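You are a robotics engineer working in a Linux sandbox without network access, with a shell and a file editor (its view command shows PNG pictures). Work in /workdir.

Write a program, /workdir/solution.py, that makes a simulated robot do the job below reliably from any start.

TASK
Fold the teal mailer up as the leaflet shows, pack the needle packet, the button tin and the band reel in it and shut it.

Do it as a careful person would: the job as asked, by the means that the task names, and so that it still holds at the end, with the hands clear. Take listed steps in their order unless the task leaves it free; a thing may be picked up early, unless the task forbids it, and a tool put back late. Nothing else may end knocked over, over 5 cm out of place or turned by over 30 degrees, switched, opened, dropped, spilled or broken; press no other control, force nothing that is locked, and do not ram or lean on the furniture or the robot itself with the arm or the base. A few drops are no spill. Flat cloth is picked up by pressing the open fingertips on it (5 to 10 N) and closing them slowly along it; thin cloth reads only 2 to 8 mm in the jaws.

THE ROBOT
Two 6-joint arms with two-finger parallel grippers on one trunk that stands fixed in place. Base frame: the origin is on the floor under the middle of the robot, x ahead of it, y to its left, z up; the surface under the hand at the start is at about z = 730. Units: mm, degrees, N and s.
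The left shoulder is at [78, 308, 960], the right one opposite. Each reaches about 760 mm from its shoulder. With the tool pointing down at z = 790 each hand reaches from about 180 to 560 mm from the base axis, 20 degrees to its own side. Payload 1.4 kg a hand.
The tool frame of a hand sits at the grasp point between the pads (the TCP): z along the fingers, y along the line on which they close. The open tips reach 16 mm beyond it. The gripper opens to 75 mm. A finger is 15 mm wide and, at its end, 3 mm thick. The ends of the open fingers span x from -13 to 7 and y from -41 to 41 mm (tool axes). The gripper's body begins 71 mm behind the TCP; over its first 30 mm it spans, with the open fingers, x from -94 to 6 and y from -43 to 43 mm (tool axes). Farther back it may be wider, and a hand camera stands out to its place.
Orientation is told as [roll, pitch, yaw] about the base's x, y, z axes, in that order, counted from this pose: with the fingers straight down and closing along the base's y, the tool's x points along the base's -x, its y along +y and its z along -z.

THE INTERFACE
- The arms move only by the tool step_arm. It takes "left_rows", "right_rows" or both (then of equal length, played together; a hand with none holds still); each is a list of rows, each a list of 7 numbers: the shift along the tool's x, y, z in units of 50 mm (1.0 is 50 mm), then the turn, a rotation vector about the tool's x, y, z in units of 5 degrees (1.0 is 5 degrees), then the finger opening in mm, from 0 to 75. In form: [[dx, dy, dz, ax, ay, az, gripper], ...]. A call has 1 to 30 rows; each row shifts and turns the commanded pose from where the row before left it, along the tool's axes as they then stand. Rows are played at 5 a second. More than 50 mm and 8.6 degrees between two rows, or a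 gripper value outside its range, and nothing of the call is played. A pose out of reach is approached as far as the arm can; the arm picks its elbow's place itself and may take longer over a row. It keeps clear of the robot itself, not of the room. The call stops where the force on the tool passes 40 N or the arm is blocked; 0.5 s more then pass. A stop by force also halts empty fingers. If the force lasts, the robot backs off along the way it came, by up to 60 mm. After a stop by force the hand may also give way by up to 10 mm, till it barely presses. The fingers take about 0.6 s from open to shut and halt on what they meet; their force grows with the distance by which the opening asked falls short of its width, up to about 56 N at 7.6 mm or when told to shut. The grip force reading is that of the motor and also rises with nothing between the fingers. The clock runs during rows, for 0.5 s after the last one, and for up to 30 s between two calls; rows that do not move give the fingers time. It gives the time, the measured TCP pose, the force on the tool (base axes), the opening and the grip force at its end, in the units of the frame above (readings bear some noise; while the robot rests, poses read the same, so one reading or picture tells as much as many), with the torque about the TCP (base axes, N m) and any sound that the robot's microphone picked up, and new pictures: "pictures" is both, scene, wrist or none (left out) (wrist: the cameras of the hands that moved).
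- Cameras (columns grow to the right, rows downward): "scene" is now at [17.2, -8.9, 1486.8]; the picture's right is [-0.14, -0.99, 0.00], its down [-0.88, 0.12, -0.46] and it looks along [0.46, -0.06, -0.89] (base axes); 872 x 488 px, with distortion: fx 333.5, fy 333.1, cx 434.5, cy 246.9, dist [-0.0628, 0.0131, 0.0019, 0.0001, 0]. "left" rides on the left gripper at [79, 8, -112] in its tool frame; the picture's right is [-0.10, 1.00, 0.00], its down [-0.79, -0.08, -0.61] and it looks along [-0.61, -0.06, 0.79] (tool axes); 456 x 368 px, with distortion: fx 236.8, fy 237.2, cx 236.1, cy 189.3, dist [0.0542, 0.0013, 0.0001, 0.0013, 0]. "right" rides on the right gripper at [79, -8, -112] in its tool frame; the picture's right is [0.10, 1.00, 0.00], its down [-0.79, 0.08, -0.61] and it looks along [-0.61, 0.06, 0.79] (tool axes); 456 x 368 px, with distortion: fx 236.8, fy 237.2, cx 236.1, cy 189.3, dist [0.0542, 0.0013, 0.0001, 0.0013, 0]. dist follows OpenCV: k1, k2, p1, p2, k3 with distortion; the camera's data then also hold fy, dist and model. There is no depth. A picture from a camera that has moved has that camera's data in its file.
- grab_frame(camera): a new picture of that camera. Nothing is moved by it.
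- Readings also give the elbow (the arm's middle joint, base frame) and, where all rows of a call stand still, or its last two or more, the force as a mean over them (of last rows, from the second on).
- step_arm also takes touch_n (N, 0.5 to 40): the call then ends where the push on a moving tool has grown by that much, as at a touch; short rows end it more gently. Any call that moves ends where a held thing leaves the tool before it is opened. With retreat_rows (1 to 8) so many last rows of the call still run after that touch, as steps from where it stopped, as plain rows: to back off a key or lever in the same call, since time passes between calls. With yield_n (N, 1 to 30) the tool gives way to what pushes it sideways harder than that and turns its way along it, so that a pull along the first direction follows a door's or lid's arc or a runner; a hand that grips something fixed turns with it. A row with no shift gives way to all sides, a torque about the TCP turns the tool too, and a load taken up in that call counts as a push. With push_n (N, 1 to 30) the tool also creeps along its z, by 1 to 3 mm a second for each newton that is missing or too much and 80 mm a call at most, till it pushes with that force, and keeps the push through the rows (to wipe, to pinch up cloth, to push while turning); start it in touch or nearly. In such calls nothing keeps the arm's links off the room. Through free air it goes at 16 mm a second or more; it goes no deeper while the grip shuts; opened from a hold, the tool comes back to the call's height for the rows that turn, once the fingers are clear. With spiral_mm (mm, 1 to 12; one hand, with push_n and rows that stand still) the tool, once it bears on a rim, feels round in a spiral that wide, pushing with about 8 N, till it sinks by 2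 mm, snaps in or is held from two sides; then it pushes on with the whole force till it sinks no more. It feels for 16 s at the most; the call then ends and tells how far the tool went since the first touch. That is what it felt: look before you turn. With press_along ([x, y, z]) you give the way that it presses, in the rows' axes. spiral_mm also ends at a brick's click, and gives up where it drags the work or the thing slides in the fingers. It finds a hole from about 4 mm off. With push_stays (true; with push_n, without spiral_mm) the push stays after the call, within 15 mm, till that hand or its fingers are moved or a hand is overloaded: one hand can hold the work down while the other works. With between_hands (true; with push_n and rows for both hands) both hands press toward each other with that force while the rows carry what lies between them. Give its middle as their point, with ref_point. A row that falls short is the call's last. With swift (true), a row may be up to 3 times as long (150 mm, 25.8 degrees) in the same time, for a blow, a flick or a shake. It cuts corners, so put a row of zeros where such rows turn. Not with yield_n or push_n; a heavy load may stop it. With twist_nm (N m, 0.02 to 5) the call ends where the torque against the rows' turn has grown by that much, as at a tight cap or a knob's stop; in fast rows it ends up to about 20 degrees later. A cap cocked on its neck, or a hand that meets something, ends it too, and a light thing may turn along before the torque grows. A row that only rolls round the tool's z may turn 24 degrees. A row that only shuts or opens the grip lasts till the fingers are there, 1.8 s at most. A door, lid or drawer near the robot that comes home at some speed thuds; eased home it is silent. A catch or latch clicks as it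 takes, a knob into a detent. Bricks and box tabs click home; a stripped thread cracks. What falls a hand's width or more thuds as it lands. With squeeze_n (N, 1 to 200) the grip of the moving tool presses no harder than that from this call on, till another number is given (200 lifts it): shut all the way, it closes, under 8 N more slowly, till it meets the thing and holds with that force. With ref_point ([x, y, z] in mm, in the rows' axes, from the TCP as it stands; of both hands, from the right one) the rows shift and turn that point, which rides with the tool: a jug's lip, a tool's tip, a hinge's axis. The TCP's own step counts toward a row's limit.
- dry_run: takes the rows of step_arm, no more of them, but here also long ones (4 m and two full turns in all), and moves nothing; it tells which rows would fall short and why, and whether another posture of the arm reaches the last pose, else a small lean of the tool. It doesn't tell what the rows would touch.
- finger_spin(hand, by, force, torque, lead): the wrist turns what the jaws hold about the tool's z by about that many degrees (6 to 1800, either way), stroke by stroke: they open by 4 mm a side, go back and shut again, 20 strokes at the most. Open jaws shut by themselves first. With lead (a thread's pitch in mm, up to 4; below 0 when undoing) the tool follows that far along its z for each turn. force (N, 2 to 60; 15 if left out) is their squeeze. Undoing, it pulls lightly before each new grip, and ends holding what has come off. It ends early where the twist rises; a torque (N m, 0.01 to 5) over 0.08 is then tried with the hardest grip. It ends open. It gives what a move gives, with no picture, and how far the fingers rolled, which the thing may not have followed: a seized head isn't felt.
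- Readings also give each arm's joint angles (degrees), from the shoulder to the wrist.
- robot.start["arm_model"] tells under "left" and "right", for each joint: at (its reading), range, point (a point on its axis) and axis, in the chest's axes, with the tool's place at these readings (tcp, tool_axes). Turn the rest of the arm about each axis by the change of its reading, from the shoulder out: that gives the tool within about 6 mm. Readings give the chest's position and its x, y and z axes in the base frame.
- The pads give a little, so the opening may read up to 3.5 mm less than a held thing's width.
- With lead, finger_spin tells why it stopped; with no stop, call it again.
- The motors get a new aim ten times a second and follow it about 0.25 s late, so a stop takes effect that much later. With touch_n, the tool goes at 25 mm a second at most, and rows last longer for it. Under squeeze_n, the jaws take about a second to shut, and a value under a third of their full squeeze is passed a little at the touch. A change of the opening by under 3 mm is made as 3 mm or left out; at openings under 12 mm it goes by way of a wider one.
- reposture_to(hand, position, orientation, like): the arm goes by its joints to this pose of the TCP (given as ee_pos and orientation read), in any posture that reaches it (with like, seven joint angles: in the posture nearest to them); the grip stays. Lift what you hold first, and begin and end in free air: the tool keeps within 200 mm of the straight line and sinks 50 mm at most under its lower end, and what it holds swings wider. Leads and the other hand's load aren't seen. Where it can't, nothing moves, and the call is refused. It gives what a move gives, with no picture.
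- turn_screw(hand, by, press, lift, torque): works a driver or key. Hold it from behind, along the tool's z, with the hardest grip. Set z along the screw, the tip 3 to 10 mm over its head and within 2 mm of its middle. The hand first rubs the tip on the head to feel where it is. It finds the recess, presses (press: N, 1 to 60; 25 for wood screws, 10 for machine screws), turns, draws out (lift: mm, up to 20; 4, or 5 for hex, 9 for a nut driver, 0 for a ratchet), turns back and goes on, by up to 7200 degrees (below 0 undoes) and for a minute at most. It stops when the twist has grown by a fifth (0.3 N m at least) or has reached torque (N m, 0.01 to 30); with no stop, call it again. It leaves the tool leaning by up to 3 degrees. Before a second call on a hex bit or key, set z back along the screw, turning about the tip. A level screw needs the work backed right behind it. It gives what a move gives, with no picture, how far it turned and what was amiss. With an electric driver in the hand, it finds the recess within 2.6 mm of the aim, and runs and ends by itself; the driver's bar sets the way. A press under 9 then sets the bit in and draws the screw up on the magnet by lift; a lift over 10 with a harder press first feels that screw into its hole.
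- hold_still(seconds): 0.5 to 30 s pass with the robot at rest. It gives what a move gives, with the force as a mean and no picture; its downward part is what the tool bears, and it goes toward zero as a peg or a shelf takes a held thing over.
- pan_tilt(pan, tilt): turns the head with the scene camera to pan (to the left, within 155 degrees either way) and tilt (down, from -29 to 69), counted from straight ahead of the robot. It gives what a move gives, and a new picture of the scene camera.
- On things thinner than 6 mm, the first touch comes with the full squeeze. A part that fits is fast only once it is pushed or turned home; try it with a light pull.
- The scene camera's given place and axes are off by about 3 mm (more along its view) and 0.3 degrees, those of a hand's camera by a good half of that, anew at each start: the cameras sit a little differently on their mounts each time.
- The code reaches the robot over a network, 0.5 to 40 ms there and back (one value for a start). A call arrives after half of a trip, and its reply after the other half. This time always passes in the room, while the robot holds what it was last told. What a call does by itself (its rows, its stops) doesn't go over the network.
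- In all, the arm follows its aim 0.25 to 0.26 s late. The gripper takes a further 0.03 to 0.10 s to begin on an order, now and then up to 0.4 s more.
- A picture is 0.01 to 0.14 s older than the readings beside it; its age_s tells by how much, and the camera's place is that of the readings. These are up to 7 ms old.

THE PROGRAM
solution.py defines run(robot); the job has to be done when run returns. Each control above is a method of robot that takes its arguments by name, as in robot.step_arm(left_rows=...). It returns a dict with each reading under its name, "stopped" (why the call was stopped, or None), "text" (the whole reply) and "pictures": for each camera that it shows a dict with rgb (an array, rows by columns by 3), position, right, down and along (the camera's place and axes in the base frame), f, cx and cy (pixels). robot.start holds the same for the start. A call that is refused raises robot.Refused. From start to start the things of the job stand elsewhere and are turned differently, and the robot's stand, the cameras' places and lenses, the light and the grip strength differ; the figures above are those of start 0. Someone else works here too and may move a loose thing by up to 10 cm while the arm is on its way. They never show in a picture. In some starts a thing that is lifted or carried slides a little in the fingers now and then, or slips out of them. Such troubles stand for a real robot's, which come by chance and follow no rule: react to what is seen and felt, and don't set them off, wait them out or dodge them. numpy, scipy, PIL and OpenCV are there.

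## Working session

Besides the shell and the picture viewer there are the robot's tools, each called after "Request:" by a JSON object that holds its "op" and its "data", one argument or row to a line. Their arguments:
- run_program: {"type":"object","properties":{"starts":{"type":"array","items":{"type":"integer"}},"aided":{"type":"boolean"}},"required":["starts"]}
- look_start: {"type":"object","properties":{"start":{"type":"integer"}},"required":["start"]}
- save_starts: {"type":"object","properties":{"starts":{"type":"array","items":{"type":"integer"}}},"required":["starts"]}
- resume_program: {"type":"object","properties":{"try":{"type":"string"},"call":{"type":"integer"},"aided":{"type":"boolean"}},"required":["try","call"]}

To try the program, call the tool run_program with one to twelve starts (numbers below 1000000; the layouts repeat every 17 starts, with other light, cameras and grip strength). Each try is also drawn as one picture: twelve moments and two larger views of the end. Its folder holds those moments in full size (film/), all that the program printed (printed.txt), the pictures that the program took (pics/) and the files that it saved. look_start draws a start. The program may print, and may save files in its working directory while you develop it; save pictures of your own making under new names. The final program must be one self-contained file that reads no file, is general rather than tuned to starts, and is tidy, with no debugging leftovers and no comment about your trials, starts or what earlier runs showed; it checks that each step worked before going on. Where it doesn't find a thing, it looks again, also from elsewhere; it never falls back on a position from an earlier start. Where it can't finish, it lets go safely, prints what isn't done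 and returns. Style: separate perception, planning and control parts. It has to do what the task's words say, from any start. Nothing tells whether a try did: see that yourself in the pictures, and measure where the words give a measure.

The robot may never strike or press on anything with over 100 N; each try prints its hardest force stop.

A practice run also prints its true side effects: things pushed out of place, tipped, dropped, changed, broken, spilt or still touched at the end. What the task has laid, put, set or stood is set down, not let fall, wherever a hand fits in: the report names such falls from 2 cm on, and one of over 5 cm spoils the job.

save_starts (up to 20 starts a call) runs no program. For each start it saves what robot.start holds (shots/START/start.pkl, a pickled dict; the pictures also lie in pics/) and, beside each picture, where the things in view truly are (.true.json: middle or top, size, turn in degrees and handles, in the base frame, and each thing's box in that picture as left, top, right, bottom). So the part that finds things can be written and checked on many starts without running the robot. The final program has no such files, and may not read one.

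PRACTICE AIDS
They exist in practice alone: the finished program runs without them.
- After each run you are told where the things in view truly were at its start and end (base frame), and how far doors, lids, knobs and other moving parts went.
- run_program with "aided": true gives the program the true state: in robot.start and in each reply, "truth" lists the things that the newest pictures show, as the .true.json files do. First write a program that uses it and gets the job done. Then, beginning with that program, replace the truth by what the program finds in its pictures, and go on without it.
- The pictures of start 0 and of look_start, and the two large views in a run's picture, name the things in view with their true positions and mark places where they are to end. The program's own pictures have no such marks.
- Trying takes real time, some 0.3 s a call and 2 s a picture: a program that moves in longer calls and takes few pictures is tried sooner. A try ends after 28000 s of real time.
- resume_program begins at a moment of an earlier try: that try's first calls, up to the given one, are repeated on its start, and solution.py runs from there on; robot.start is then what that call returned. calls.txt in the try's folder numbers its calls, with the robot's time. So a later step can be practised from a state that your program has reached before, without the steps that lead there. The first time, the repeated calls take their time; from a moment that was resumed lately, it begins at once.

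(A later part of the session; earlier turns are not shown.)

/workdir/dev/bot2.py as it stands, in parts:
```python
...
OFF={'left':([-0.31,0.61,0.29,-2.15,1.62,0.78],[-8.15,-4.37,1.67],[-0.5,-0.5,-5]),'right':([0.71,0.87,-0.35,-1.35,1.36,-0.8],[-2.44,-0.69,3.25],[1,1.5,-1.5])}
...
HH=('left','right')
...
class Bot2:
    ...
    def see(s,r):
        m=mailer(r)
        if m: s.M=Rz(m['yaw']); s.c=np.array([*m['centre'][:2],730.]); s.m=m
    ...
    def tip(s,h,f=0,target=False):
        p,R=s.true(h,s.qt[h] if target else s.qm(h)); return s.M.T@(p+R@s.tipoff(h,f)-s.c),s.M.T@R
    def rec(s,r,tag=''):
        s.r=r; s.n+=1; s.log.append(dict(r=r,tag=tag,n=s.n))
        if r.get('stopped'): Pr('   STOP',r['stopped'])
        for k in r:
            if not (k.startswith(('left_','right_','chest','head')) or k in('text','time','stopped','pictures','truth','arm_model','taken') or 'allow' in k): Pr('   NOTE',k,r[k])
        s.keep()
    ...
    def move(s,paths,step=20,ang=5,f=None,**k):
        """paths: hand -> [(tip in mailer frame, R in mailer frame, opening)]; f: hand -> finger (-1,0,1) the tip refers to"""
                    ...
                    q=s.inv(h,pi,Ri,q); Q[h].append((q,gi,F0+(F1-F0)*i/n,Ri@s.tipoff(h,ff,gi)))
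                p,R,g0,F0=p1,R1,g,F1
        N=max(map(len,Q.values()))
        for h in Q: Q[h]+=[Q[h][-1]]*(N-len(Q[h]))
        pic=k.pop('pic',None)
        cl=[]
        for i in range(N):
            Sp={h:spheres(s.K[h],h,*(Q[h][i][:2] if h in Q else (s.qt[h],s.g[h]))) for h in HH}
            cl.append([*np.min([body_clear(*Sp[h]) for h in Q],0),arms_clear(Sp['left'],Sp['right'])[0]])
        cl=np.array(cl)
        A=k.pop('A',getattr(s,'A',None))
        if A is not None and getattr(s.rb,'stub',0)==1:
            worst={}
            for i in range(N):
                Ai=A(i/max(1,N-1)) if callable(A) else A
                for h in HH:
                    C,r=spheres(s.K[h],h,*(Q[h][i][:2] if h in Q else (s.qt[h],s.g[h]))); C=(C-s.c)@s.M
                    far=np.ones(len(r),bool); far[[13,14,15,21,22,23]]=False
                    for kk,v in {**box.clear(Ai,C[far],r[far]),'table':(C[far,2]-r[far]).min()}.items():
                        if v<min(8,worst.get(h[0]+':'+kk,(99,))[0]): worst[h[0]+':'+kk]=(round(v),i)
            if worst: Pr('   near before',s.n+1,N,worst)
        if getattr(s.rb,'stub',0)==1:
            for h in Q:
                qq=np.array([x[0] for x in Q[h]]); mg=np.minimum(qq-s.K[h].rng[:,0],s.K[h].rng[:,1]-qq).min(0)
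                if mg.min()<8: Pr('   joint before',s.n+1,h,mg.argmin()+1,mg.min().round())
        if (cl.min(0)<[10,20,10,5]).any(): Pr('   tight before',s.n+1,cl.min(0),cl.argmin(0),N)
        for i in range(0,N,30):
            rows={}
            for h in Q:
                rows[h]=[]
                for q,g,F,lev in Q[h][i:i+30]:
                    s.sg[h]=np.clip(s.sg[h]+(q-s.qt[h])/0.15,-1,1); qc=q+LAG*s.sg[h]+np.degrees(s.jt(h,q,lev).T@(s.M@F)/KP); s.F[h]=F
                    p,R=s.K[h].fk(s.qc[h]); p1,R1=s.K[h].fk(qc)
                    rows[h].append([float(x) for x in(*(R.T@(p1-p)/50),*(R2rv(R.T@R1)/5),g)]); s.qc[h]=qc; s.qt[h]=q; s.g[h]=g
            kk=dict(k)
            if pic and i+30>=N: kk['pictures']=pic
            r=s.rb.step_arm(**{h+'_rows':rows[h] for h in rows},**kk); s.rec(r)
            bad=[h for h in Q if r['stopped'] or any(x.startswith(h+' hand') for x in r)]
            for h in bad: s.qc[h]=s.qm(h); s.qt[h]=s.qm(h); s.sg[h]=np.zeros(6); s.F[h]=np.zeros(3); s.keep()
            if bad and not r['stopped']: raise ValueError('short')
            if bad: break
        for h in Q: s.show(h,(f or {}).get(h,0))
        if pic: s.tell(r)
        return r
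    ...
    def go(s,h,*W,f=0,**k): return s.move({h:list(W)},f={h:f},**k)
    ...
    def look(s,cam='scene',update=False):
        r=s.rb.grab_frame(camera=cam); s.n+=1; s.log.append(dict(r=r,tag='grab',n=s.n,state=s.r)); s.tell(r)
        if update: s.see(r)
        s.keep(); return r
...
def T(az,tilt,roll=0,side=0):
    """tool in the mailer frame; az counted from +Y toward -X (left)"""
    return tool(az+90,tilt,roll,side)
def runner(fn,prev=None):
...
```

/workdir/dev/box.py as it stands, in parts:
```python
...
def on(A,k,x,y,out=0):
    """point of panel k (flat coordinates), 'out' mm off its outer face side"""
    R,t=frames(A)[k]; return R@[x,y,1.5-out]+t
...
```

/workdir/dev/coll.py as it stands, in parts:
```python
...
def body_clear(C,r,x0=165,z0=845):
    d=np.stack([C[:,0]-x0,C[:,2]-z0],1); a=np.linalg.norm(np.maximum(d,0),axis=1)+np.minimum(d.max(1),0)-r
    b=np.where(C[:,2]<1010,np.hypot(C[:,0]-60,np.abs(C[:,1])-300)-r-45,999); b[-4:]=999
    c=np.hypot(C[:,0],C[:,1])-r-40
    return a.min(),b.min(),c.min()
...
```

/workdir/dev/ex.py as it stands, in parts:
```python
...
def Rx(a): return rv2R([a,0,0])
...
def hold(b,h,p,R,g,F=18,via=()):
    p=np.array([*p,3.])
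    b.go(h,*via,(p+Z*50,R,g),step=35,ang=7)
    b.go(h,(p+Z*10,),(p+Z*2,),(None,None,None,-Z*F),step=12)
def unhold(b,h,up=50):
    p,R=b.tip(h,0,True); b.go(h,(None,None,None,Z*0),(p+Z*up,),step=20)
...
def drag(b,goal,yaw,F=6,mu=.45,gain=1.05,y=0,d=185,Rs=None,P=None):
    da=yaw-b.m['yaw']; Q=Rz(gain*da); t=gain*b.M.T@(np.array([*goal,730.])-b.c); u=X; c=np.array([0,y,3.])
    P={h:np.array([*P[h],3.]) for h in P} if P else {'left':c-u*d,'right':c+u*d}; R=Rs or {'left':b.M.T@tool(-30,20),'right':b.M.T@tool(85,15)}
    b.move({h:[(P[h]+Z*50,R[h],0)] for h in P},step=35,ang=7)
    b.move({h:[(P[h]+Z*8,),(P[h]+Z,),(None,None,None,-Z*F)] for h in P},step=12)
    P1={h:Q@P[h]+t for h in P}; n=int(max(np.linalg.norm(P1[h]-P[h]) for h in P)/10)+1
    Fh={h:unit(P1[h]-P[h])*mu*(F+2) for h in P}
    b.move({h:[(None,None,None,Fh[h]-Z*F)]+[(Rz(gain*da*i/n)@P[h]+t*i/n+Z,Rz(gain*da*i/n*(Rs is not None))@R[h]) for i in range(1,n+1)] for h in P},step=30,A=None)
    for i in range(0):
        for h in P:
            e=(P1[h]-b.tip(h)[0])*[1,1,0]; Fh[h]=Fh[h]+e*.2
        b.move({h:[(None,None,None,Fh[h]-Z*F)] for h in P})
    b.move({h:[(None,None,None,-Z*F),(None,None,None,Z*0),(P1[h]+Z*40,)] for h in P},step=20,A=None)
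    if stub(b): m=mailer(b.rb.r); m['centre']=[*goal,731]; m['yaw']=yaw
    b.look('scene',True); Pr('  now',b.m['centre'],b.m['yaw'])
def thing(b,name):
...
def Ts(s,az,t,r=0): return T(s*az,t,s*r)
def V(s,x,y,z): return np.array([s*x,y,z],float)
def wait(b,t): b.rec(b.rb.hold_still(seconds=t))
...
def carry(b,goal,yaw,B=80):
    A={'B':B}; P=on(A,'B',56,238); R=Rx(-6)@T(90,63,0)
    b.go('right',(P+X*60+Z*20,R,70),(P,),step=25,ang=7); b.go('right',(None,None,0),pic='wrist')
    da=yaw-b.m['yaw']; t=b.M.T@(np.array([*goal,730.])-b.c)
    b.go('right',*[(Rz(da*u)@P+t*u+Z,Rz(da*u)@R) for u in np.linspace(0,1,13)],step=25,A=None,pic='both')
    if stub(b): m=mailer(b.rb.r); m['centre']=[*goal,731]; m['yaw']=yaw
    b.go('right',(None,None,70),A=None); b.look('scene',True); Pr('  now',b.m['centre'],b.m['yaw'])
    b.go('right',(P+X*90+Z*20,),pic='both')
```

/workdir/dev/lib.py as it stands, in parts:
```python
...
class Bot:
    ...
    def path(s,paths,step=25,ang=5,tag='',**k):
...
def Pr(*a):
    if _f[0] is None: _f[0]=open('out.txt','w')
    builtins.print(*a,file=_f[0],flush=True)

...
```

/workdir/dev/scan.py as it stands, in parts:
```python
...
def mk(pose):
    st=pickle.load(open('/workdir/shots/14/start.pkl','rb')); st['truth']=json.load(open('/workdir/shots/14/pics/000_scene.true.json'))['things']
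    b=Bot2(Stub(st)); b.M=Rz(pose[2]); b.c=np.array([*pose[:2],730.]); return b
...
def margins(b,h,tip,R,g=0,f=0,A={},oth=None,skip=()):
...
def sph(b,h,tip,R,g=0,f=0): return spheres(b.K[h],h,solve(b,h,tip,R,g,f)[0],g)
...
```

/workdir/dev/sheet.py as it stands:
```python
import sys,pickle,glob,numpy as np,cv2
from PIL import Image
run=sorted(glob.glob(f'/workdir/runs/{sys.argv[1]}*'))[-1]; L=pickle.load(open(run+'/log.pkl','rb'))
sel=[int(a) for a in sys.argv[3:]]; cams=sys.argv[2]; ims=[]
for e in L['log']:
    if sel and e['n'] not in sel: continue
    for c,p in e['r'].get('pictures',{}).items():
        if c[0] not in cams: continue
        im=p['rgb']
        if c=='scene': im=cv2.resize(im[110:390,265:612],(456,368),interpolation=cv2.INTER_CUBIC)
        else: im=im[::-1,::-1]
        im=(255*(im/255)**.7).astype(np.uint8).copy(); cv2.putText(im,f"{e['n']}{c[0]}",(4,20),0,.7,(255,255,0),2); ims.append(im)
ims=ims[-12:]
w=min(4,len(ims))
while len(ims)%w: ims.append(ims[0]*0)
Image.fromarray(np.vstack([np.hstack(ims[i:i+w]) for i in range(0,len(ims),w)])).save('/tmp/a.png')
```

```bash
cd /workdir; cat runs/030_start14/out.txt | cut -c1-130; python3 dev/sheet.py 030 s
```

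```text
#49 l tip [-177.7    0.9   55.6] err [0.3 0.9 0.6] F [-0.7 -0.5  0.9] o 70.1
#50 l tip [-179.7  -19.9  100. ] err [0.3 0.1 0. ] F [-0.2 -0.4  0.7] o 70.1
      [0. 0. 2.] 1.0 tilt 0 B=80 lbe=-1 lfe=1 Lid=1 rbe=-1
#52 r tip [ 59.2  85.  181.6] err [ 3.2 -0.9 -1.1] F [-5.   0.4 -3.5] o 70.0
#53 r tip [ 57.3  86.6 181.6] err [ 1.3  0.6 -1.1] F [-4.5  0.4 -3.2] o 2.1
      [-0.5  0.9  2. ] 0.0 tilt 0 B=79 lbe=-1 lfe=1 Lid=1 rbe=-1 Tk=4
#54 r tip [-45.5 174.2 183.1] err [ 1.6  0.6 -0.6] F [-1.6 -0.2 -0.3] o 2.1
      [-54.8  76.9   3. ] 29.0 tilt 1 B=81 lbe=-1 lfe=1 Lid=1 rbe=-1 Tk=2
#55 r tip [-46.6 174.8 183.5] err [ 0.5  1.1 -0.2] F [-1.3 -0.3 -0.3] o 69.9
      [-54.8  76.9   1. ] 29.0 tilt 0 B=80 lbe=-1 lfe=1 Lid=1 rbe=-1 Tk=1
  now [436.0, -1.0, 731.0] -91.0
#57 r tip [147.3  85.8 204.2] err [ 1.3 -0.1  1.5] F [-0.4  0.6  0. ] o 69.9
      [0. 0. 1.] 0.0 tilt 0 B=80 lbe=-1 lfe=1 Lid=1 rbe=-1 Tk=1
#58 r tip [201.3   0.2 151.1] err [1.3 0.2 1.1] F [-0.6  0.6 -1.4] o 69.9
#59 r tip [151.6 -82.3  87.5] err [ 1.6 -2.3 -2.5] F [ 0.  -0.8  3.7] o 49.8
#60 l tip [-33.8  -5.7  51.2] err [ 1.2 -0.7 -1.8] F [-0.4 -0.5  1.2] o 54.0
#61 l tip [-39.  -15.4  -4.7] err [ -4.  -10.4  -9.7] F [ -0.4  -0.6 -24.1] o 54.0
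#62 r tip [  69.9 -130.    40.4] err [ 2.8 -1.2  0.4] F [-0.3 -0.3  2.1] o 49.8
#63 r tip [  69.9 -128.5    0.6] err [ 3.1 -1.7  0.6] F [ 0.2  0.4 -2.7] o 49.8
#64 r tip [  65.9 -116.2    0.5] err [0.7 1.8 0.5] F [-0.5  3.2 -1.2] o 50.3
#65 r tip [  65.7 -115.8    5.3] err [ 0.5  2.2 -1.7] F [-0.9  2.6  3.8] o 50.3
      [0. 0. 1.] 0.0 tilt 0 B=80 F=4 lbe=-1 lfe=1 Lid=1
#66 r tip [ 58.2 -94.   22.6] err [-7.  24.  15.6] F [ 0.8 -0.7  1.5] o 49.8
      [0. 0. 1.] 0.0 tilt 0 B=80 lbe=-1 lfe=1 Lid=1
#67 r tip [  60.2 -100.5   15. ] err [-3.4  8.7  8. ] F [ 0.4 -0.8  1.1] o 49.8
      [0. 0. 1.] 0.0 tilt 0 B=80 lbe=-1 lfe=1 Lid=1
#68 r tip [ 49.1 -93.5  30.9] err [ 1.1 -0.1  1.6] F [ 0.2 -0.2 -0.1] o 56.8
      [0. 0. 1.] 0.0 tilt 0 B=80 lbe=-1 lfe=1 Lid=1
#69 r tip [ 33.1 -60.9  48.3] err [ 3.1 -3.9 -1.2] F [-0.5  2.5 -3.1] o 51.9
      [0. 0. 1.] 0.0 tilt 0 B=80 lbe=-1 lfe=1 Lid=1 rbe=-1
#70 r tip [ 50.5 -93.7  27.8] err [ 2.5 -0.4 -1.5] F [-0.1 -0.8  1. ] o 55.9
      [0. 0. 1.] 0.0 tilt 0 B=80 lbe=-1 lfe=1 Lid=1
#71 l tip [-32.2  -6.3  36.3] err [ 2.8 -1.3  1.3] F [-0.8 -0.2  0.7] o 54.0
#72 l tip [-175.9   -0.8   54.3] err [-0.9 -0.8  1.3] F [-0.7 -0.5  0.5] o 72.1
#73 l tip [-179.    -7.7    0.4] err [-4.  -7.7 -4.6] F [  0.5   0.2 -25.2] o 72.0
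#74 r tip [ 29.8 -57.6  48.6] err [-0.2 -0.6 -0.9] F [ 0.1  0.1 -0.6] o 52.8
      [0. 0. 2.] 0.0 tilt 0 B=80 lbe=-1 lfe=1 Lid=1
#75 r tip [ 30.8 -16.4  30.9] err [ 0.8 -0.5  0. ] F [-0.2  1.  -1.7] o 39.8
      [0. 0. 2.] 0.0 tilt 0 B=80 lbe=-1 lfe=1 Lid=1 rbe=-1
#77 r tip [ 32.  -69.8  47.1] err [ 2.  -0.5 -0. ] F [ 0.4 -2.3  3.1] o 55.9
      [0. 0. 2.] 0.0 tilt 0 B=80 lfe=1 Lid=1
#78 r tip [120.2 -99.1 121.2] err [0.2 0.9 1.2] F [-0.2 -0.2 -0.2] o 0.0
      [0. 0. 2.] 0.0 tilt 0 lfe=1
```

```bash
cd /workdir; cat > solution.py <<'E'
import sys; sys.path.insert(0,'/workdir/dev')
from ex import *
def main(b):
    b.A={'B':80}; b.see(b.r); s=-1; h='left'
    R0_=Ts(s,20,48,-90); f=-int(np.sign(R0_[2,1]))
    p,R=b.tip('right',0,True)
    b.go(h,(V(s,120,-120,90),Ts(s,30,25,-40),60),(V(s,62,-140,40),R0_),f=f,step=30,ang=7)
    b.go('right',(p+Z*28,),pic='scene',A=None)
    b.go(h,(V(s,60,-135,8),),(V(s,58,-130,2),),(V(s,50,-103,2),),f=f,step=10,pic='wrist')
    b.go('right',(p,),step=10,pic='both',A=None); b.go('right',(None,None,70),A=None); b.go('right',(p+X*90,),(V(1,170,0,130),T(85,50,0),54),pic='scene')
    hold(b,'right',(35,-3),T(84,45),54,20)
    A0=dict(b.A)
    def sweep(seq): b.go(h,*[(on({'F':a},'F',s*np.interp(a,[0,20,70],[50,50,30]),-102,np.interp(a,[0,20,60],[3,6,3])),Ts(s,20,np.interp(a,[0,20,90,140],[48,50,45,35]),-90),np.interp(a,[0,60,140],[60,60,40]),Z*0) for a in seq],f=f,step=25,ang=12,pic='both',A=lambda u:{**A0,'F':np.interp(u,[0,1],[seq[0],seq[-1]])}); b.A={**A0,'F':seq[-1]}
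    sweep((20,30,40)); sweep((50,60,70,80,90)); sweep((75,55,40))
    unhold(b,'right',30); hold(b,'right',(175,0),T(72,37),72,22)
    sweep((50,70,90)); sweep((100,110,120,130,140,150)); wait(b,15); sweep((130,110,90,70))
    b.A={**A0,'F':84}; b.go(h,(V(s,40,-100,100),),(V(s,120,-100,120),Ts(s,45,30,30),0),step=30,ang=7,pic='scene')
run=runner(main,('030_start14',54))
E
python3 dev/stub.py 030:54
```

```text
   near before 55 13 {'r:Tk': (8, 12)}
   near before 63 3 {'l:F': (6, 0)}
   near before 64 5 {'r:F': (-2, 4), 'r:rfe': (4, 4)}
last #73 l tip [-119.7 -101.4  120.2] err [ 0.3 -1.4  0.2] F [-0.7 -0.3  1. ] o 0.0
```

Request:
{"op": "resume_program", "data": {
  "try": "030_start14",
  "call": 54,
  "aided": true
}}

```text
start 14: the program ran to its end; ended at 190 s after 19 calls; force stops 1, the hardest at 40 N; side effects: parcel right inner is still touched; picture: runs/031_start14/film.png
truly, at the start (base frame, mm): teal mailer middle [373.0, -12.0, 731.0], turned -94.0 degrees; needle packet middle [395.0, -305.0, 738.0], turned -67.0 degrees; teal mailer inside top [377.0, -13.0, 733.0], turned -94.0 degrees; button tin middle [302.0, 300.0, 738.0], turned -44.0 degrees; band reel middle [483.0, -226.0, 738.0], turned -127.0 degrees; teal mailer left front ear middle [298.0, 108.0, 731.0], turned to -0.0 degrees (shut 90.0, open 0.0); teal mailer left outer wall middle [382.0, 112.0, 731.0], turned to -0.0 degrees (shut 90.0, open 0.0); teal mailer front wall middle [288.0, -6.0, 731.0], turned to 0.0 degrees (shut 90.0, open 0.0); teal mailer left wall top middle [385.0, 147.0, 731.0], turned to 0.0 degrees (shut 90.0, open 0.0); teal mailer left inner wall middle [388.0, 181.0, 731.0], turned to 0.0 degrees (shut 90.0, open 0.0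); teal mailer left back ear middle [465.0, 95.0, 731.0], turned to 0.0 degrees (shut 90.0, open 0.0); teal mailer back wall middle [458.0, -19.0, 731.0], turned to -0.0 degrees (shut 90.0, open 0.0); teal mailer right front ear middle [280.0, -119.0, 731.0], turned to -0.0 degrees (shut 90.0, open 0.0); teal mailer right outer wall middle [363.0, -137.0, 731.0], turned to -0.0 degrees (shut 90.0, open 0.0); teal mailer left lid wing middle [550.0, 79.0, 731.0], turned to 0.0 degrees (shut 90.0, open 0.0); teal mailer lid middle [542.0, -26.0, 731.0], turned to -0.0 degrees (shut 90.0, open 0.0)
truly, at the end (base frame, mm): teal mailer middle [443.0, 6.0, 732.0], turned -90.0 degrees; needle packet middle [403.0, -317.0, 738.0], turned -67.0 degrees; teal mailer inside top [447.0, 6.0, 733.0], turned -90.0 degrees; button tin middle [302.0, 300.0, 738.0], turned -44.0 degrees; teal mailer right inner wall middle [443.0, -189.0, 731.0], turned to 0.5 degrees (shut 90.0, open 0.0); teal mailer right wall top middle [443.0, -154.0, 731.0], turned to -0.5 degrees (shut 90.0, open 0.0); teal mailer right outer wall middle [443.0, -119.0, 732.0], turned to -0.0 degrees (shut 90.0, open 0.0); teal mailer right front ear middle [358.0, -108.0, 732.0], turned to 0.0 degrees (shut 90.0, open 0.0); teal mailer right back ear middle [503.0, -108.0, 761.0], turned to -0.9 degrees (shut 90.0, open 0.0); teal mailer left front ear middle [358.0, 119.0, 732.0], turned to 1.2 degrees (shut 90.0, open 0.0); teal mailer right lid wing middle [518.0, -100.0, 845.0], turned to 0.0 degrees (shut 90.0, open 0.0); teal mailer left outer wall middle [442.0, 131.0, 732.0], turned to 0.1 degrees (shut 90.0, open 0.0); teal mailer front wall middle [357.0, 6.0, 732.0], turned to 0.1 degrees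 (shut 90.0, open 0.0); teal mailer left lid wing middle [518.0, 111.0, 845.0], turned to 0.0 degrees (shut 90.0, open 0.0); teal mailer left inner wall middle [442.0, 200.0, 732.0], turned to 0.8 degrees (shut 90.0, open 0.0); teal mailer left back ear middle [503.0, 119.0, 761.0], turned to -0.9 degrees (shut 90.0, open 0.0)
truly, parts that move: teal mailer left front ear turns from 90 (shut) to 0 (open) degrees: -0 at the start, -0 to 1.3 on the way, 1.2 at the end; teal mailer left outer wall turns from 90 (shut) to 0 (open) degrees: -0 at the start, -0.2 to 0.8 on the way, 0.1 at the end; teal mailer front wall turns from 90 (shut) to 0 (open) degrees: 0 at the start, 0 to 0.2 on the way, 0.1 at the end; teal mailer left wall top turns from 90 (shut) to 0 (open) degrees: 0 at the start, -0.9 to 0 on the way, -0.6 at the end; teal mailer left inner wall turns from 90 (shut) to 0 (open) degrees: 0 at the start, 0 to 1 on the way, 0.8 at the end; teal mailer left back ear turns from 90 (shut) to 0 (open) degrees: 0 at the start, -4.9 to 0 on the way, -0.9 at the end; teal mailer back wall turns from 90 (shut) to 0 (open) degrees: -0 at the start, -0 to 82.7 on the way, 78.9 at the end; teal mailer right front ear turns from 90 (shut) to 0 (open) degrees: -0 at the start, -0 to -0 on the way, 0 at the end
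```

```bash
cd /workdir; cat runs/031_start14/out.txt | cut -c1-130; python3 dev/sheet.py 031 s
```

```text
#55 l tip [ -62.5 -141.2   38.4] err [-0.5 -1.2 -1.6] F [0.3 0.7 0.1] o 60.1
#56 r tip [ 55.8  80.3 205.8] err [ 2.3 -0.6 -5.9] F [-0.3 -0.2  0.6] o 2.1
      [-0.1  4.  17. ] 0.0 tilt 7 B=76 lfe=1 rbe=-1
   STOP stopped in row 7 (left hand): the force on the tool passed its limit at 40 N (the readings are from after the stop); the c
   NOTE stops so far 1, the hardest at 40 N
   NOTE stopped in row 7 (left hand) the force on the tool passed its limit at 40 N (the readings are from after the stop); the co
#57 l tip [ -58.2 -131.4    2.2] err [0. 0. 0.] F [0. 0. 0.] o 60.1
      [ 0.9  4.  17. ] 0.0 tilt 7 B=76 lfe=1 rbe=-1
   NOTE stops so far 1, the hardest at 40 N
#58 r tip [ 54.   81.5 180.6] err [ 0.4  0.6 -3.1] F [-1.1 -0.  -1.1] o 2.1
      [-4.1  2.9  2. ] 1.0 tilt 0 B=82 lfe=1 rbe=-1 Tk=2
   NOTE stops so far 1, the hardest at 40 N
#59 r tip [ 55.8  76.9 170.8] err [  2.2  -4.  -12.9] F [-0.9  0.3 -0.6] o 69.6
   NOTE stops so far 1, the hardest at 40 N
#60 r tip [174.3  -4.6 120.1] err [ 4.3 -4.6 -9.9] F [-0.7  0.3 -0.1] o 53.6
      [-4.1  2.9  1. ] 1.0 tilt 0 B=80 lfe=1 rbe=-1
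   NOTE stops so far 1, the hardest at 40 N
#61 r tip [38.8 -8.8 41.2] err [  3.8  -5.8 -11.8] F [-0.2  0.3 -0. ] o 53.6
   NOTE stops so far 1, the hardest at 40 N
#62 r tip [ 43.1 -12.9  -4.5] err [ 8.1 -9.9 -9.5] F [ -0.9  -0.2 -21.2] o 53.6
   NOTE stops so far 1, the hardest at 40 N
#63 l tip [-41.2 -92.4  28.7] err [ 0.8  1.3 -0.2] F [-0.2 -0.3 -0.6] o 60.1
      [-6.1  4.9  1. ] 1.0 tilt 0 B=79 lfe=1 rbe=-1
   NOTE stops so far 1, the hardest at 40 N
#64 l tip [-30.7 -56.2  49. ] err [-0.7  0.8 -0.5] F [-0.2 -0.  -1. ] o 52.1
      [-6.1  4.9  1. ] 1.0 tilt 0 B=79 lfe=1 rbe=-1
   NOTE stops so far 1, the hardest at 40 N
#65 l tip [-43.6 -93.4  27.7] err [-1.6  0.3 -1.2] F [-0.2 -1.7  2.3] o 59.8
      [-6.1  4.9  1. ] 1.0 tilt 0 B=79 lfe=1 rbe=-1
   NOTE stops so far 1, the hardest at 40 N
#66 r tip [40.9 -9.9 24. ] err [  5.9  -6.9 -11. ] F [ 0.5 -0.1  0.8] o 53.6
   NOTE stops so far 1, the hardest at 40 N
#67 r tip [181.2  -6.   42.8] err [  6.2  -6.  -10.2] F [ 0.7 -0.6  2.6] o 71.5
   NOTE stops so far 1, the hardest at 40 N
#68 r tip [184.5 -12.3  -4. ] err [  9.5 -12.3  -9. ] F [ -1.4   0.3 -24.3] o 71.5
   NOTE stops so far 1, the hardest at 40 N
#69 l tip [-30.4 -55.9  49.3] err [-0.4  1.1 -0.2] F [-0.3 -0.2 -0.6] o 51.9
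      [-7.1  5.9  2. ] 1.0 tilt 0 B=79 lbe=-1 lfe=1 rbe=-1
   NOTE stops so far 1, the hardest at 40 N
#70 l tip [-29.8 -11.8  27.6] err [ 0.2  2.2 -0.5] F [-0.1 -0.2 -0.3] o 40.0
      [-7.1  5.9  2. ] 1.0 tilt 0 B=79 lbe=-1 lfe=1 rbe=-1
   NOTE stops so far 1, the hardest at 40 N
   NOTE stops so far 1, the hardest at 40 N
#72 l tip [-30.4 -74.3  43.3] err [-0.4 -1.1 -2.3] F [-0.2 -1.4  2.1] o 58.0
      [-7.1  6.9  2. ] 1.0 tilt 0 B=79 lfe=1
   NOTE stops so far 1, the hardest at 40 N
#73 l tip [-119.3  -98.9  120.9] err [0.7 1.1 0.9] F [-0.6 -0.9  2.2] o 0.0
      [-7.1  6.9  2. ] 1.0 tilt 0 lfe=1
```

```bash
cd /workdir/dev; cat > /tmp/t.py <<'E'
from scan import *
L=pickle.load(open('/workdir/runs/031_start14/log.pkl','rb'))
for e in L['log']:
    if e['n'] in(55,56,57): r=e['r']; print(e['n'],r['stopped'],r['left_wrist_force'],r['left_moment'],r['left_joint angles'],r['left_elbow'],r['right_ee_pos'])
b=mk((436,-1,-91)); R=Ts(-1,20,48,-90); f=-int(np.sign(R[2,1])); print(margins(b,'left',(-58,-130,2),R,60,f))
E
python3 - < /tmp/t.py; cd ..; python3 dev/sheet.py 031 sl 56 57 58; sed -i "s/'arm_model','taken')/'arm_model','taken','stops so far')/" dev/bot2.py
```

```text
55 None [0.3, 1.2, 2.2] [0.05, 0.08, -0.06] [62.0, 23.3, 0.0, 148.3, -29.9, 117.4, -60.7] [118.0, 190.0, 1202.9] [516.8, -73.6, 925.3]
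56 None [0.7, 0.9, 1.7] [0.0, 0.05, -0.02] [62.0, 23.3, 0.0, 148.4, -29.9, 117.4, -60.7] [118.0, 190.0, 1202.9] [515.7, -74.3, 947.6]
57 stopped in row 7 (left hand): the force on the tool passed its limit at 40 N (the readings are from after the stop); the commanded pose is now the measured one [-0.9, -0.8, 0.7] [0.07, 0.01, -0.02] [60.6, 34.5, 0.0, 146.0, -39.5, 116.3, -62.2] [143.0, 152.1, 1177.1] [516.0, -74.6, 947.1]
{'j1': np.float64(165.43249251517335), 'j2': np.float64(126.4636552304566), 'j3': np.float64(42.07612882509592), 'j4': np.float64(71.55071579005697), 'j5': np.float64(87.5491600228381), 'j6': np.float64(88.21466755195607), 'ext': np.float64(121.94924744993605), 'plat': np.float64(-2.5748477945581953), 'sh': np.float64(131.13888407864496), 'pole': np.float64(103.53238629496113), 'table': np.float64(26.963246349448582), 'base': np.float64(137.78395057027208), 'F': np.float64(64.86336822460859), 'B': np.float64(268.86657341254613), 'Lid': np.float64(356.8359799807798), 'Tk': np.float64(507.8209737580586), 'rfe': np.float64(188.99462073353163), 'rbe': np.float64(334.1140196974959), 'rw': np.float64(407.9834738973206), 'ro': np.float64(226.82932986401937), 'rt': np.float64(295.4275675553357), 'ri': np.float64(302.37087967990055), 'lfe': np.float64(74.70995961070176), 'lbe': np.float64(278.8928775164035), 'lw': np.float64(363.27827282157324), 'lo': np.float64(150.1857095034524), 'lt': np.float64(204.54919952171778), 'li': np.float64(211.08895227623978)}
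```

View /tmp/a.png

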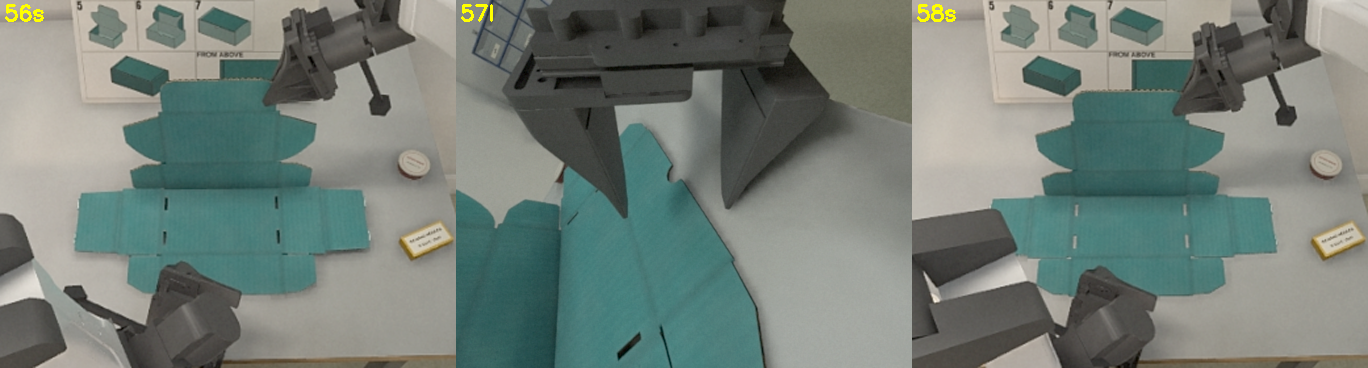

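```bash
cd /workdir/dev; cat > /tmp/t.py <<'E'
from scan import *
b=mk((440,0,-90))
oth=sph(b,'right',(35,-3,3),T(84,45),54)
for az in(20,35,50):
 for t in(35,45,55):
  for roll in(-90,-70):
    R=Ts(-1,az,t,roll); f=-int(np.sign(R[2,1])); out=[]
    for p,a in(((-65,-130,3),0),((-50,-103,3),0),(on({'F':45},'F',-45,-102,4),45),(on({'F':90},'F',-35,-102,4),90),(on({'F':145},'F',-35,-102,4),140)):
        m=margins(b,'left',p,R,50,f,{'B':80,'F':a},oth if a<100 else None,skip=('F',) if a==0 else ()); k=min(m,key=m.get); out.append((round(m[k]),k))
    print(az,t,roll,out)
E
python3 - < /tmp/t.py
```

```text
20 35 -90 [(33, 'plat'), (39, 'table'), (26, 'F'), (4, 'arm'), (48, 'F')]
20 35 -70 [(40, 'table'), (33, 'arm'), (26, 'F'), (15, 'arm'), (49, 'F')]
20 45 -90 [(4, 'plat'), (24, 'plat'), (27, 'F'), (12, 'arm'), (46, 'F')]
20 45 -70 [(20, 'plat'), (32, 'table'), (28, 'F'), (26, 'arm'), (47, 'F')]
20 55 -90 [(-25, 'plat'), (-10, 'plat'), (22, 'plat'), (23, 'arm'), (43, 'F')]
20 55 -70 [(-9, 'plat'), (6, 'plat'), (30, 'F'), (34, 'arm'), (44, 'F')]
35 35 -90 [(31, 'plat'), (39, 'table'), (23, 'F'), (7, 'arm'), (45, 'F')]
35 35 -70 [(40, 'table'), (40, 'table'), (24, 'F'), (16, 'arm'), (46, 'F')]
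35 45 -90 [(6, 'plat'), (27, 'plat'), (23, 'F'), (18, 'arm'), (43, 'F')]
35 45 -70 [(23, 'plat'), (32, 'table'), (24, 'F'), (24, 'arm'), (44, 'F')]
35 55 -90 [(-20, 'plat'), (-5, 'plat'), (24, 'F'), (27, 'arm'), (39, 'F')]
35 55 -70 [(-4, 'plat'), (12, 'plat'), (25, 'F'), (35, 'arm'), (40, 'F')]
50 35 -90 [(26, 'plat'), (39, 'table'), (18, 'F'), (14, 'arm'), (29, 'j6')]
50 35 -70 [(40, 'table'), (40, 'table'), (20, 'F'), (12, 'arm'), (42, 'F')]
50 45 -90 [(14, 'plat'), (31, 'table'), (16, 'F'), (22, 'arm'), (30, 'j6')]
50 45 -70 [(29, 'j3'), (32, 'table'), (17, 'F'), (24, 'arm'), (39, 'F')]
50 55 -90 [(-10, 'plat'), (10, 'plat'), (15, 'F'), (27, 'arm'), (32, 'j6')]
50 55 -70 [(7, 'plat'), (23, 'table'), (17, 'F'), (33, 'F'), (35, 'F')]
```

```bash
cd /workdir; python3 - <<'E'
s=open('solution.py').read()
s=s.replace("R0_=Ts(s,20,48,-90)","R0_=Ts(s,35,42,-68)").replace("Ts(s,20,np.interp(a,[0,20,90,140],[48,50,45,35]),-90)","Ts(s,35,np.interp(a,[0,20,90,140],[42,46,45,35]),-68)")
s=s.replace("(V(s,62,-140,40),R0_)","(V(s,70,-135,40),R0_)")
s=s.replace("b.go('right',(p+Z*28,),pic='scene',A=None)","H=V(1,0,54,0); b.go('right',*[(H+Rx(-d)@(p-H)+Z*d*.7,Rx(-d)@R) for d in(5,10,14)],pic='scene',A=None)")
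s=s.replace("b.go(h,(V(s,60,-135,8),),(V(s,58,-130,2),),(V(s,50,-103,2),)","b.go(h,(V(s,66,-130,5),),(V(s,50,-103,4),)")
s=s.replace("b.go('right',(p,),step=10","b.go('right',(p,R),step=10")
open('solution.py','w').write(s)
s=open('dev/bot2.py').read()
s=s.replace("cl.append([*np.min([body_clear(*Sp[h]) for h in Q],0)","cl.append([*np.min([body_clear(Sp[h][0]+OFF[h][1],Sp[h][1]) for h in Q],0)").replace("[10,20,10,5]","[16,20,10,5]")
s=s.replace("bad=[h for h in Q if r['stopped']","bad=[h for h in HH if r['stopped']")
open('dev/bot2.py','w').write(s)
E
python3 dev/stub.py 030:54
```

```text
   near before 55 12 {'r:Tk': (8, 11)}
^^^^^^^^^^
  File "/workdir/dev/bot2.py", line 100, in go
    def go(s,h,*W,f=0,**k): return s.move({h:list(W)},f={h:f},**k)
  File "/workdir/dev/bot2.py", line 51, in move
    q=s.inv(h,pi,Ri,q); Q[h].append((q,gi,F0+(F1-F0)*i/n,Ri@s.tipoff(h,ff,gi)))
  File "/workdir/dev/bot2.py", line 26, in inv
    if e>1 or (q<K.rng[:,0]+2).any() or (q>K.rng[:,1]-2).any(): raise ValueError(f'unreachable {h} {p} {q} {e}')
ValueError: unreachable right [549.4 -70.8 920.2] [ 10.4  77.1   7.   90.1  24.5 -64.1] 12.236142871446251

last #55 l tip [ -72.4 -138.4   33.9] err [-2.4 -3.4 -6. ] F [-0.7 -0.9  1.9] o 60.0
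```

```bash
cd /workdir; python3 - <<'E'
s=open('dev/ex.py').read()
s=s.replace("R=Rx(-6)@T(90,63,0)","R=Rx(B-90)@T(90,75,0)")
s=s.replace("""    b.go('right',(None,None,70),A=None); b.look('scene',True); Pr('  now',b.m['centre'],b.m['yaw'])
    b.go('right',(P+X*90+Z*20,),pic='both')""","    b.look('scene',True)")
open('dev/ex.py','w').write(s)
s=open('solution.py').read()
s=s.replace("b.A={'B':80}; b.see(b.r);","""b.A={'B':80}
    unhold(b,'left'); b.go('left',([-180,-20,100],T(-70,30))); b.look('scene',True)
    carry(b,(430,0),-90);""")
s=s.replace("b.go('right',*[(H+Rx(-d)@(p-H)+Z*d*.7,Rx(-d)@R) for d in(5,10,14)],pic='scene',A=None)","b.go('right',(p+Z*30,Rx(-7)@R),pic='scene',A=None)")
s=s.replace("'030_start14',54","'029_start14',48")
open('solution.py','w').write(s)
E
python3 dev/stub.py 029:48
```

```text
   joint before 61 right 4 4.0
   near before 64 3 {'l:F': (5, 0)}
   near before 65 5 {'r:F': (-3, 4), 'r:rfe': (4, 4)}
   near before 66 3 {'l:F': (7, 2)}
   near before 67 16 {'l:F': (7, 0)}
   near before 68 5 {'l:F': (7, 0)}
   near before 69 20 {'l:F': (7, 0)}
last #74 l tip [-111.9  -76.4  191.1] err [ 8.1 23.6 71.1] F [ 26.2  20.3 -51.7] o 0.0
```

Request:
{"op": "resume_program", "data": {
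  "try": "029_start14",
  "call": 48,
  "aided": true
}}

```text
start 14: the program ran to its end; ended at 192 s after 26 calls; force stops 1, the hardest at 44 N; side effects: parcel right inner is still touched; picture: runs/032_start14/film.png
truly, at the start (base frame, mm): teal mailer middle [373.0, -12.0, 731.0], turned -94.0 degrees; needle packet middle [395.0, -305.0, 738.0], turned -67.0 degrees; teal mailer inside top [377.0, -13.0, 733.0], turned -94.0 degrees; button tin middle [302.0, 300.0, 738.0], turned -44.0 degrees; band reel middle [483.0, -226.0, 738.0], turned -127.0 degrees; teal mailer left front ear middle [298.0, 108.0, 731.0], turned to -0.0 degrees (shut 90.0, open 0.0); teal mailer left outer wall middle [382.0, 112.0, 731.0], turned to -0.0 degrees (shut 90.0, open 0.0); teal mailer front wall middle [288.0, -6.0, 731.0], turned to 0.0 degrees (shut 90.0, open 0.0); teal mailer left wall top middle [385.0, 147.0, 731.0], turned to 0.0 degrees (shut 90.0, open 0.0); teal mailer left inner wall middle [388.0, 181.0, 731.0], turned to 0.0 degrees (shut 90.0, open 0.0); teal mailer left back ear middle [465.0, 95.0, 731.0], turned to 0.0 degrees (shut 90.0, open 0.0); teal mailer back wall middle [458.0, -19.0, 731.0], turned to -0.0 degrees (shut 90.0, open 0.0); teal mailer right front ear middle [280.0, -119.0, 731.0], turned to -0.0 degrees (shut 90.0, open 0.0); teal mailer right outer wall middle [363.0, -137.0, 731.0], turned to -0.0 degrees (shut 90.0, open 0.0); teal mailer left lid wing middle [550.0, 79.0, 731.0], turned to 0.0 degrees (shut 90.0, open 0.0); teal mailer lid middle [542.0, -26.0, 731.0], turned to -0.0 degrees (shut 90.0, open 0.0)
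truly, at the end (base frame, mm): teal mailer middle [426.0, 2.0, 732.0], turned -92.0 degrees; needle packet middle [403.0, -317.0, 738.0], turned -67.0 degrees; teal mailer inside top [430.0, 2.0, 733.0], turned -92.0 degrees; button tin middle [302.0, 300.0, 738.0], turned -44.0 degrees; teal mailer right inner wall middle [420.0, -192.0, 731.0], turned to 0.7 degrees (shut 90.0, open 0.0); teal mailer right wall top middle [421.0, -158.0, 731.0], turned to -0.6 degrees (shut 90.0, open 0.0); teal mailer right outer wall middle [422.0, -123.0, 732.0], turned to -0.1 degrees (shut 90.0, open 0.0); teal mailer right back ear middle [483.0, -114.0, 761.0], turned to -0.9 degrees (shut 90.0, open 0.0); teal mailer right front ear middle [338.0, -109.0, 732.0], turned to 0.0 degrees (shut 90.0, open 0.0); teal mailer left front ear middle [345.0, 118.0, 732.0], turned to 1.2 degrees (shut 90.0, open 0.0); teal mailer right lid wing middle [501.0, -106.0, 845.0], turned to 0.0 degrees (shut 90.0, open 0.0); teal mailer left outer wall middle [430.0, 127.0, 732.0], turned to 0.6 degrees (shut 90.0, open 0.0); teal mailer front wall middle [341.0, 5.0, 732.0], turned to 0.0 degrees (shut 90.0, open 0.0); teal mailer left inner wall middle [432.0, 196.0, 732.0], turned to 0.7 degrees (shut 90.0, open 0.0); teal mailer left lid wing middle [508.0, 105.0, 845.0], turned to 0.0 degrees (shut 90.0, open 0.0); teal mailer back wall middle [487.0, 0.0, 762.0], turned to 77.5 degrees (shut 90.0, open 0.0)
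truly, parts that move: teal mailer left front ear turns from 90 (shut) to 0 (open) degrees: -0 at the start, -0 to 1.3 on the way, 1.2 at the end; teal mailer left outer wall turns from 90 (shut) to 0 (open) degrees: -0 at the start, -0.2 to 0.8 on the way, 0.6 at the end; teal mailer front wall turns from 90 (shut) to 0 (open) degrees: 0 at the start, 0 to 0.1 on the way, 0 at the end; teal mailer left wall top turns from 90 (shut) to 0 (open) degrees: 0 at the start, -0.9 to 0 on the way, -0.6 at the end; teal mailer left inner wall turns from 90 (shut) to 0 (open) degrees: 0 at the start, 0 to 1 on the way, 0.7 at the end; teal mailer left back ear turns from 90 (shut) to 0 (open) degrees: 0 at the start, -4.9 to 0 on the way, -0.9 at the end; teal mailer back wall turns from 90 (shut) to 0 (open) degrees: -0 at the start, -0 to 82.7 on the way, 77.5 at the end; teal mailer right front ear turns from 90 (shut) to 0 (open) degrees: -0 at the start, -0 to -0 on the way, 0 at the end
```

```bash
cd /workdir; cat runs/032_start14/out.txt | cut -c1-130; python3 dev/sheet.py 032 s
```

```text
#49 l tip [-177.3    0.7   55.9] err [0.7 0.7 0.9] F [-0.7 -0.3  0.5] o 70.1
#50 l tip [-178.7  -19.4  100.3] err [1.3 0.6 0.3] F [-0.2  0.  -0.5] o 70.1
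      [0. 0. 2.] 1.0 tilt 0 B=80 lbe=-1 lfe=1 Lid=1 rbe=-1
#52 r tip [ 59.   85.2 182. ] err [ 3.  -0.7 -0.7] F [-5.9  0.4 -2.3] o 70.0
#53 r tip [ 57.9  86.1 183.3] err [1.9 0.1 0.6] F [-5.3  0.4 -1.9] o 2.1
      [-0.4 -1.4  2. ] 0.0 tilt 0 B=79 lbe=-1 lfe=1 rbe=-1
#54 r tip [-45.3 173.1 183.1] err [ 1.8 -0.5 -0.6] F [-0.9 -0.3  0.2] o 2.1
      [-50.2  66.9   3. ] 29.0 tilt 1 B=78 lbe=-1 lfe=1 rbe=-1
      [-50.2  66.9   3. ] 29.0 tilt 1 B=78 lbe=-1 lfe=1 rbe=-1
#56 l tip [ -70.6 -136.6   37.9] err [-0.6 -1.6 -2. ] F [ 0.9  1.8 -2.2] o 60.1
#57 r tip [ 55.9  92.5 210.6] err [ 1.5  0.6 -3.1] F [ 0.4 -0.6  1.2] o 2.1
      [  0.2 -11.   27. ] 0.0 tilt 6 B=70 lbe=-1 lfe=1 rbe=-1 Tk=-2
   STOP stopped in row 8 (left hand): the force on the tool passed its limit at 44 N (the readings are from after the stop); the c
   NOTE stopped in row 8 (left hand) the force on the tool passed its limit at 44 N (the readings are from after the stop); the co
#58 l tip [ -65.3 -129.8    3.8] err [0. 0. 0.] F [0. 0. 0.] o 60.1
      [ 2.2 -9.  24. ] 0.0 tilt 7 B=70 lbe=-1 lfe=1 rbe=-1 Tk=-2
#59 r tip [ 54.7  90.7 182.9] err [ 0.3 -1.2 -0.8] F [-0.5 -0.2 -0.3] o 2.1
      [-2. -2.  2.] 0.0 tilt 0 B=78 lbe=-1 lfe=1 rbe=-1 Tk=1
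#60 r tip [ 56.   91.3 182. ] err [ 1.6 -0.6 -1.7] F [-0.9 -0.2 -0.4] o 69.6
#61 r tip [170.1  -1.2 131.2] err [ 0.1 -1.2  1.2] F [-1.4  0.9 -2.8] o 53.6
      [-2. -2.  1.] 0.0 tilt 0 lbe=-1 lfe=1 rbe=-1
#62 r tip [32.6 -6.  54.8] err [-2.4 -3.   1.8] F [-0.1  0.5 -1.1] o 53.6
#63 r tip [ 38.7 -11.8   0.3] err [ 3.7 -8.8 -4.7] F [ -0.4   0.2 -20.1] o 53.5
#64 l tip [-40.3 -95.   27.1] err [ 1.7 -1.3 -1.8] F [-3.  -3.5  6.6] o 60.1
      [-2.  1.  1.] -1.0 tilt 0 B=78 lbe=-1 lfe=1
#65 l tip [-31.  -56.6  47. ] err [-1.   0.4 -2.5] F [-1.1 -1.3  0.9] o 52.1
      [-2.  1.  1.] -1.0 tilt 0 B=78 lbe=-1 lfe=1
#66 l tip [-42.8 -94.   26.2] err [-0.8 -0.4 -2.7] F [-1.6 -2.3  3.2] o 59.8
      [-2.  1.  1.] -1.0 tilt 0 B=78 lbe=-1 lfe=1
#67 r tip [33.5 -6.1 38.1] err [-1.5 -3.1  3.1] F [0.6 0.2 0.2] o 53.6
#68 r tip [174.9  -0.7  53.3] err [-0.1 -0.7  0.3] F [ 0.2  0.5 -1.3] o 71.5
#69 r tip [177.7  -8.7   0. ] err [ 2.7 -8.7 -5. ] F [  0.2  -0.1 -21.9] o 71.5
#70 l tip [-29.3 -55.4  48.4] err [ 0.7  1.6 -1.1] F [-0.8 -0.9 -0.2] o 51.9
      [-2.  1.  2.] -1.0 tilt 0 B=78 lbe=-1 lfe=1 rbe=-1
#71 l tip [-29.3 -12.3  27.1] err [ 0.7  1.6 -1. ] F [-0.6 -0.8  0.7] o 40.0
      [-2.  1.  2.] -1.0 tilt 0 B=78 lbe=-1 lfe=1 rbe=-1
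#73 l tip [-30.  -74.6  42.7] err [ 0.  -1.3 -2.9] F [-2.7 -4.3  6.4] o 57.0
      [-2.  1.  2.] -1.0 tilt 0 B=78 lfe=1
#74 l tip [-120.1  -98.8  119.9] err [-0.1  1.2 -0.1] F [-1.4 -1.1  2.5] o 0.0
      [-2.  1.  2.] -1.0 tilt 0 B=78 lfe=1
```

```bash
cd /workdir; python3 - <<'E'
s=open('solution.py').read()
s=s.replace("""    unhold(b,'left'); b.go('left',([-180,-20,100],T(-70,30))); b.look('scene',True)
    carry(b,(430,0),-90);""","   ")
s=s.replace("p+Z*30,Rx(-7)@R","p+Z*48,Rx(-7)@R")
s=s.replace("b.go(h,(V(s,66,-130,5),),(V(s,50,-103,4),)","b.go(h,(V(s,66,-138,12),),(V(s,50,-106,11),)")
s=s.replace("(V(s,70,-135,40),R0_)","(V(s,70,-142,40),R0_)")
s=s.replace("b.go('right',(p,R),step=10,pic='both',A=None)","b.move({'right':[(p+Z*25,),(p,R)],h:[(V(s,50,-104,9),),(V(s,50,-103,8),)]},f={h:f},step=10,pic='both',A=None)")
s=s.replace("'029_start14',48","'032_start14',55")
open('solution.py','w').write(s)
E
python3 dev/stub.py 032:55
```

```text
   joint before 61 right 4 4.0
   near before 64 3 {'l:F': (5, 0)}
   near before 65 5 {'r:F': (-2, 4), 'r:rfe': (4, 4)}
   near before 66 3 {'l:F': (7, 2)}
   near before 67 16 {'l:F': (7, 0)}
   near before 68 5 {'l:F': (7, 0)}
   near before 69 20 {'l:F': (7, 0)}
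last #74 l tip [-118.2  -98.6  120.6] err [1.8 1.4 0.6] F [-0.2  0.2 -0.4] o 0.0
```

Request:
{"op": "resume_program", "data": {
  "try": "032_start14",
  "call": 55,
  "aided": true
}}

```text
start 14: the program ran to its end; ended at 191 s after 19 calls; force stops 0; side effects: parcel right inner is still touched; picture: runs/033_start14/film.png
truly, at the start (base frame, mm): teal mailer middle [373.0, -12.0, 731.0], turned -94.0 degrees; needle packet middle [395.0, -305.0, 738.0], turned -67.0 degrees; teal mailer inside top [377.0, -13.0, 733.0], turned -94.0 degrees; button tin middle [302.0, 300.0, 738.0], turned -44.0 degrees; band reel middle [483.0, -226.0, 738.0], turned -127.0 degrees; teal mailer left front ear middle [298.0, 108.0, 731.0], turned to -0.0 degrees (shut 90.0, open 0.0); teal mailer left outer wall middle [382.0, 112.0, 731.0], turned to -0.0 degrees (shut 90.0, open 0.0); teal mailer front wall middle [288.0, -6.0, 731.0], turned to 0.0 degrees (shut 90.0, open 0.0); teal mailer left wall top middle [385.0, 147.0, 731.0], turned to 0.0 degrees (shut 90.0, open 0.0); teal mailer left inner wall middle [388.0, 181.0, 731.0], turned to 0.0 degrees (shut 90.0, open 0.0); teal mailer left back ear middle [465.0, 95.0, 731.0], turned to 0.0 degrees (shut 90.0, open 0.0); teal mailer back wall middle [458.0, -19.0, 731.0], turned to -0.0 degrees (shut 90.0, open 0.0); teal mailer right front ear middle [280.0, -119.0, 731.0], turned to -0.0 degrees (shut 90.0, open 0.0); teal mailer right outer wall middle [363.0, -137.0, 731.0], turned to -0.0 degrees (shut 90.0, open 0.0); teal mailer left lid wing middle [550.0, 79.0, 731.0], turned to 0.0 degrees (shut 90.0, open 0.0); teal mailer lid middle [542.0, -26.0, 731.0], turned to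 -0.0 degrees (shut 90.0, open 0.0)
truly, at the end (base frame, mm): teal mailer middle [435.0, 0.0, 732.0], turned -92.0 degrees; needle packet middle [403.0, -317.0, 738.0], turned -67.0 degrees; teal mailer inside top [439.0, 0.0, 733.0], turned -92.0 degrees; button tin middle [302.0, 300.0, 738.0], turned -44.0 degrees; teal mailer right inner wall middle [428.0, -194.0, 731.0], turned to 0.7 degrees (shut 90.0, open 0.0); teal mailer right wall top middle [429.0, -160.0, 731.0], turned to -0.6 degrees (shut 90.0, open 0.0); teal mailer right outer wall middle [431.0, -125.0, 732.0], turned to -0.1 degrees (shut 90.0, open 0.0); teal mailer right back ear middle [492.0, -116.0, 761.0], turned to -0.9 degrees (shut 90.0, open 0.0); teal mailer right front ear middle [347.0, -110.0, 732.0], turned to 0.9 degrees (shut 90.0, open 0.0); teal mailer left front ear middle [356.0, 117.0, 732.0], turned to 1.2 degrees (shut 90.0, open 0.0); teal mailer right lid wing middle [510.0, -108.0, 844.0], turned to 0.0 degrees (shut 90.0, open 0.0); teal mailer left outer wall middle [440.0, 125.0, 732.0], turned to 0.4 degrees (shut 90.0, open 0.0); teal mailer front wall middle [350.0, 3.0, 732.0], turned to 0.0 degrees (shut 90.0, open 0.0); teal mailer left inner wall middle [443.0, 194.0, 732.0], turned to 0.8 degrees (shut 90.0, open 0.0); teal mailer back wall middle [496.0, -2.0, 762.0], turned to 77.2 degrees (shut 90.0, open 0.0); teal mailer left lid wing middle [518.0, 102.0, 844.0], turned to 0.0 degrees (shut 90.0, open 0.0)
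truly, parts that move: teal mailer left front ear turns from 90 (shut) to 0 (open) degrees: -0 at the start, -0 to 1.3 on the way, 1.2 at the end; teal mailer left outer wall turns from 90 (shut) to 0 (open) degrees: -0 at the start, -0.2 to 0.8 on the way, 0.4 at the end; teal mailer front wall turns from 90 (shut) to 0 (open) degrees: 0 at the start, 0 to 4.9 on the way, 0 at the end; teal mailer left wall top turns from 90 (shut) to 0 (open) degrees: 0 at the start, -0.9 to 0 on the way, -0.8 at the end; teal mailer left inner wall turns from 90 (shut) to 0 (open) degrees: 0 at the start, 0 to 1 on the way, 0.8 at the end; teal mailer left back ear turns from 90 (shut) to 0 (open) degrees: 0 at the start, -4.9 to 0 on the way, -0.9 at the end; teal mailer back wall turns from 90 (shut) to 0 (open) degrees: -0 at the start, -0 to 85.2 on the way, 77.2 at the end; teal mailer right front ear turns from 90 (shut) to 0 (open) degrees: -0 at the start, -0 to 1 on the way, 0.9 at the end
```

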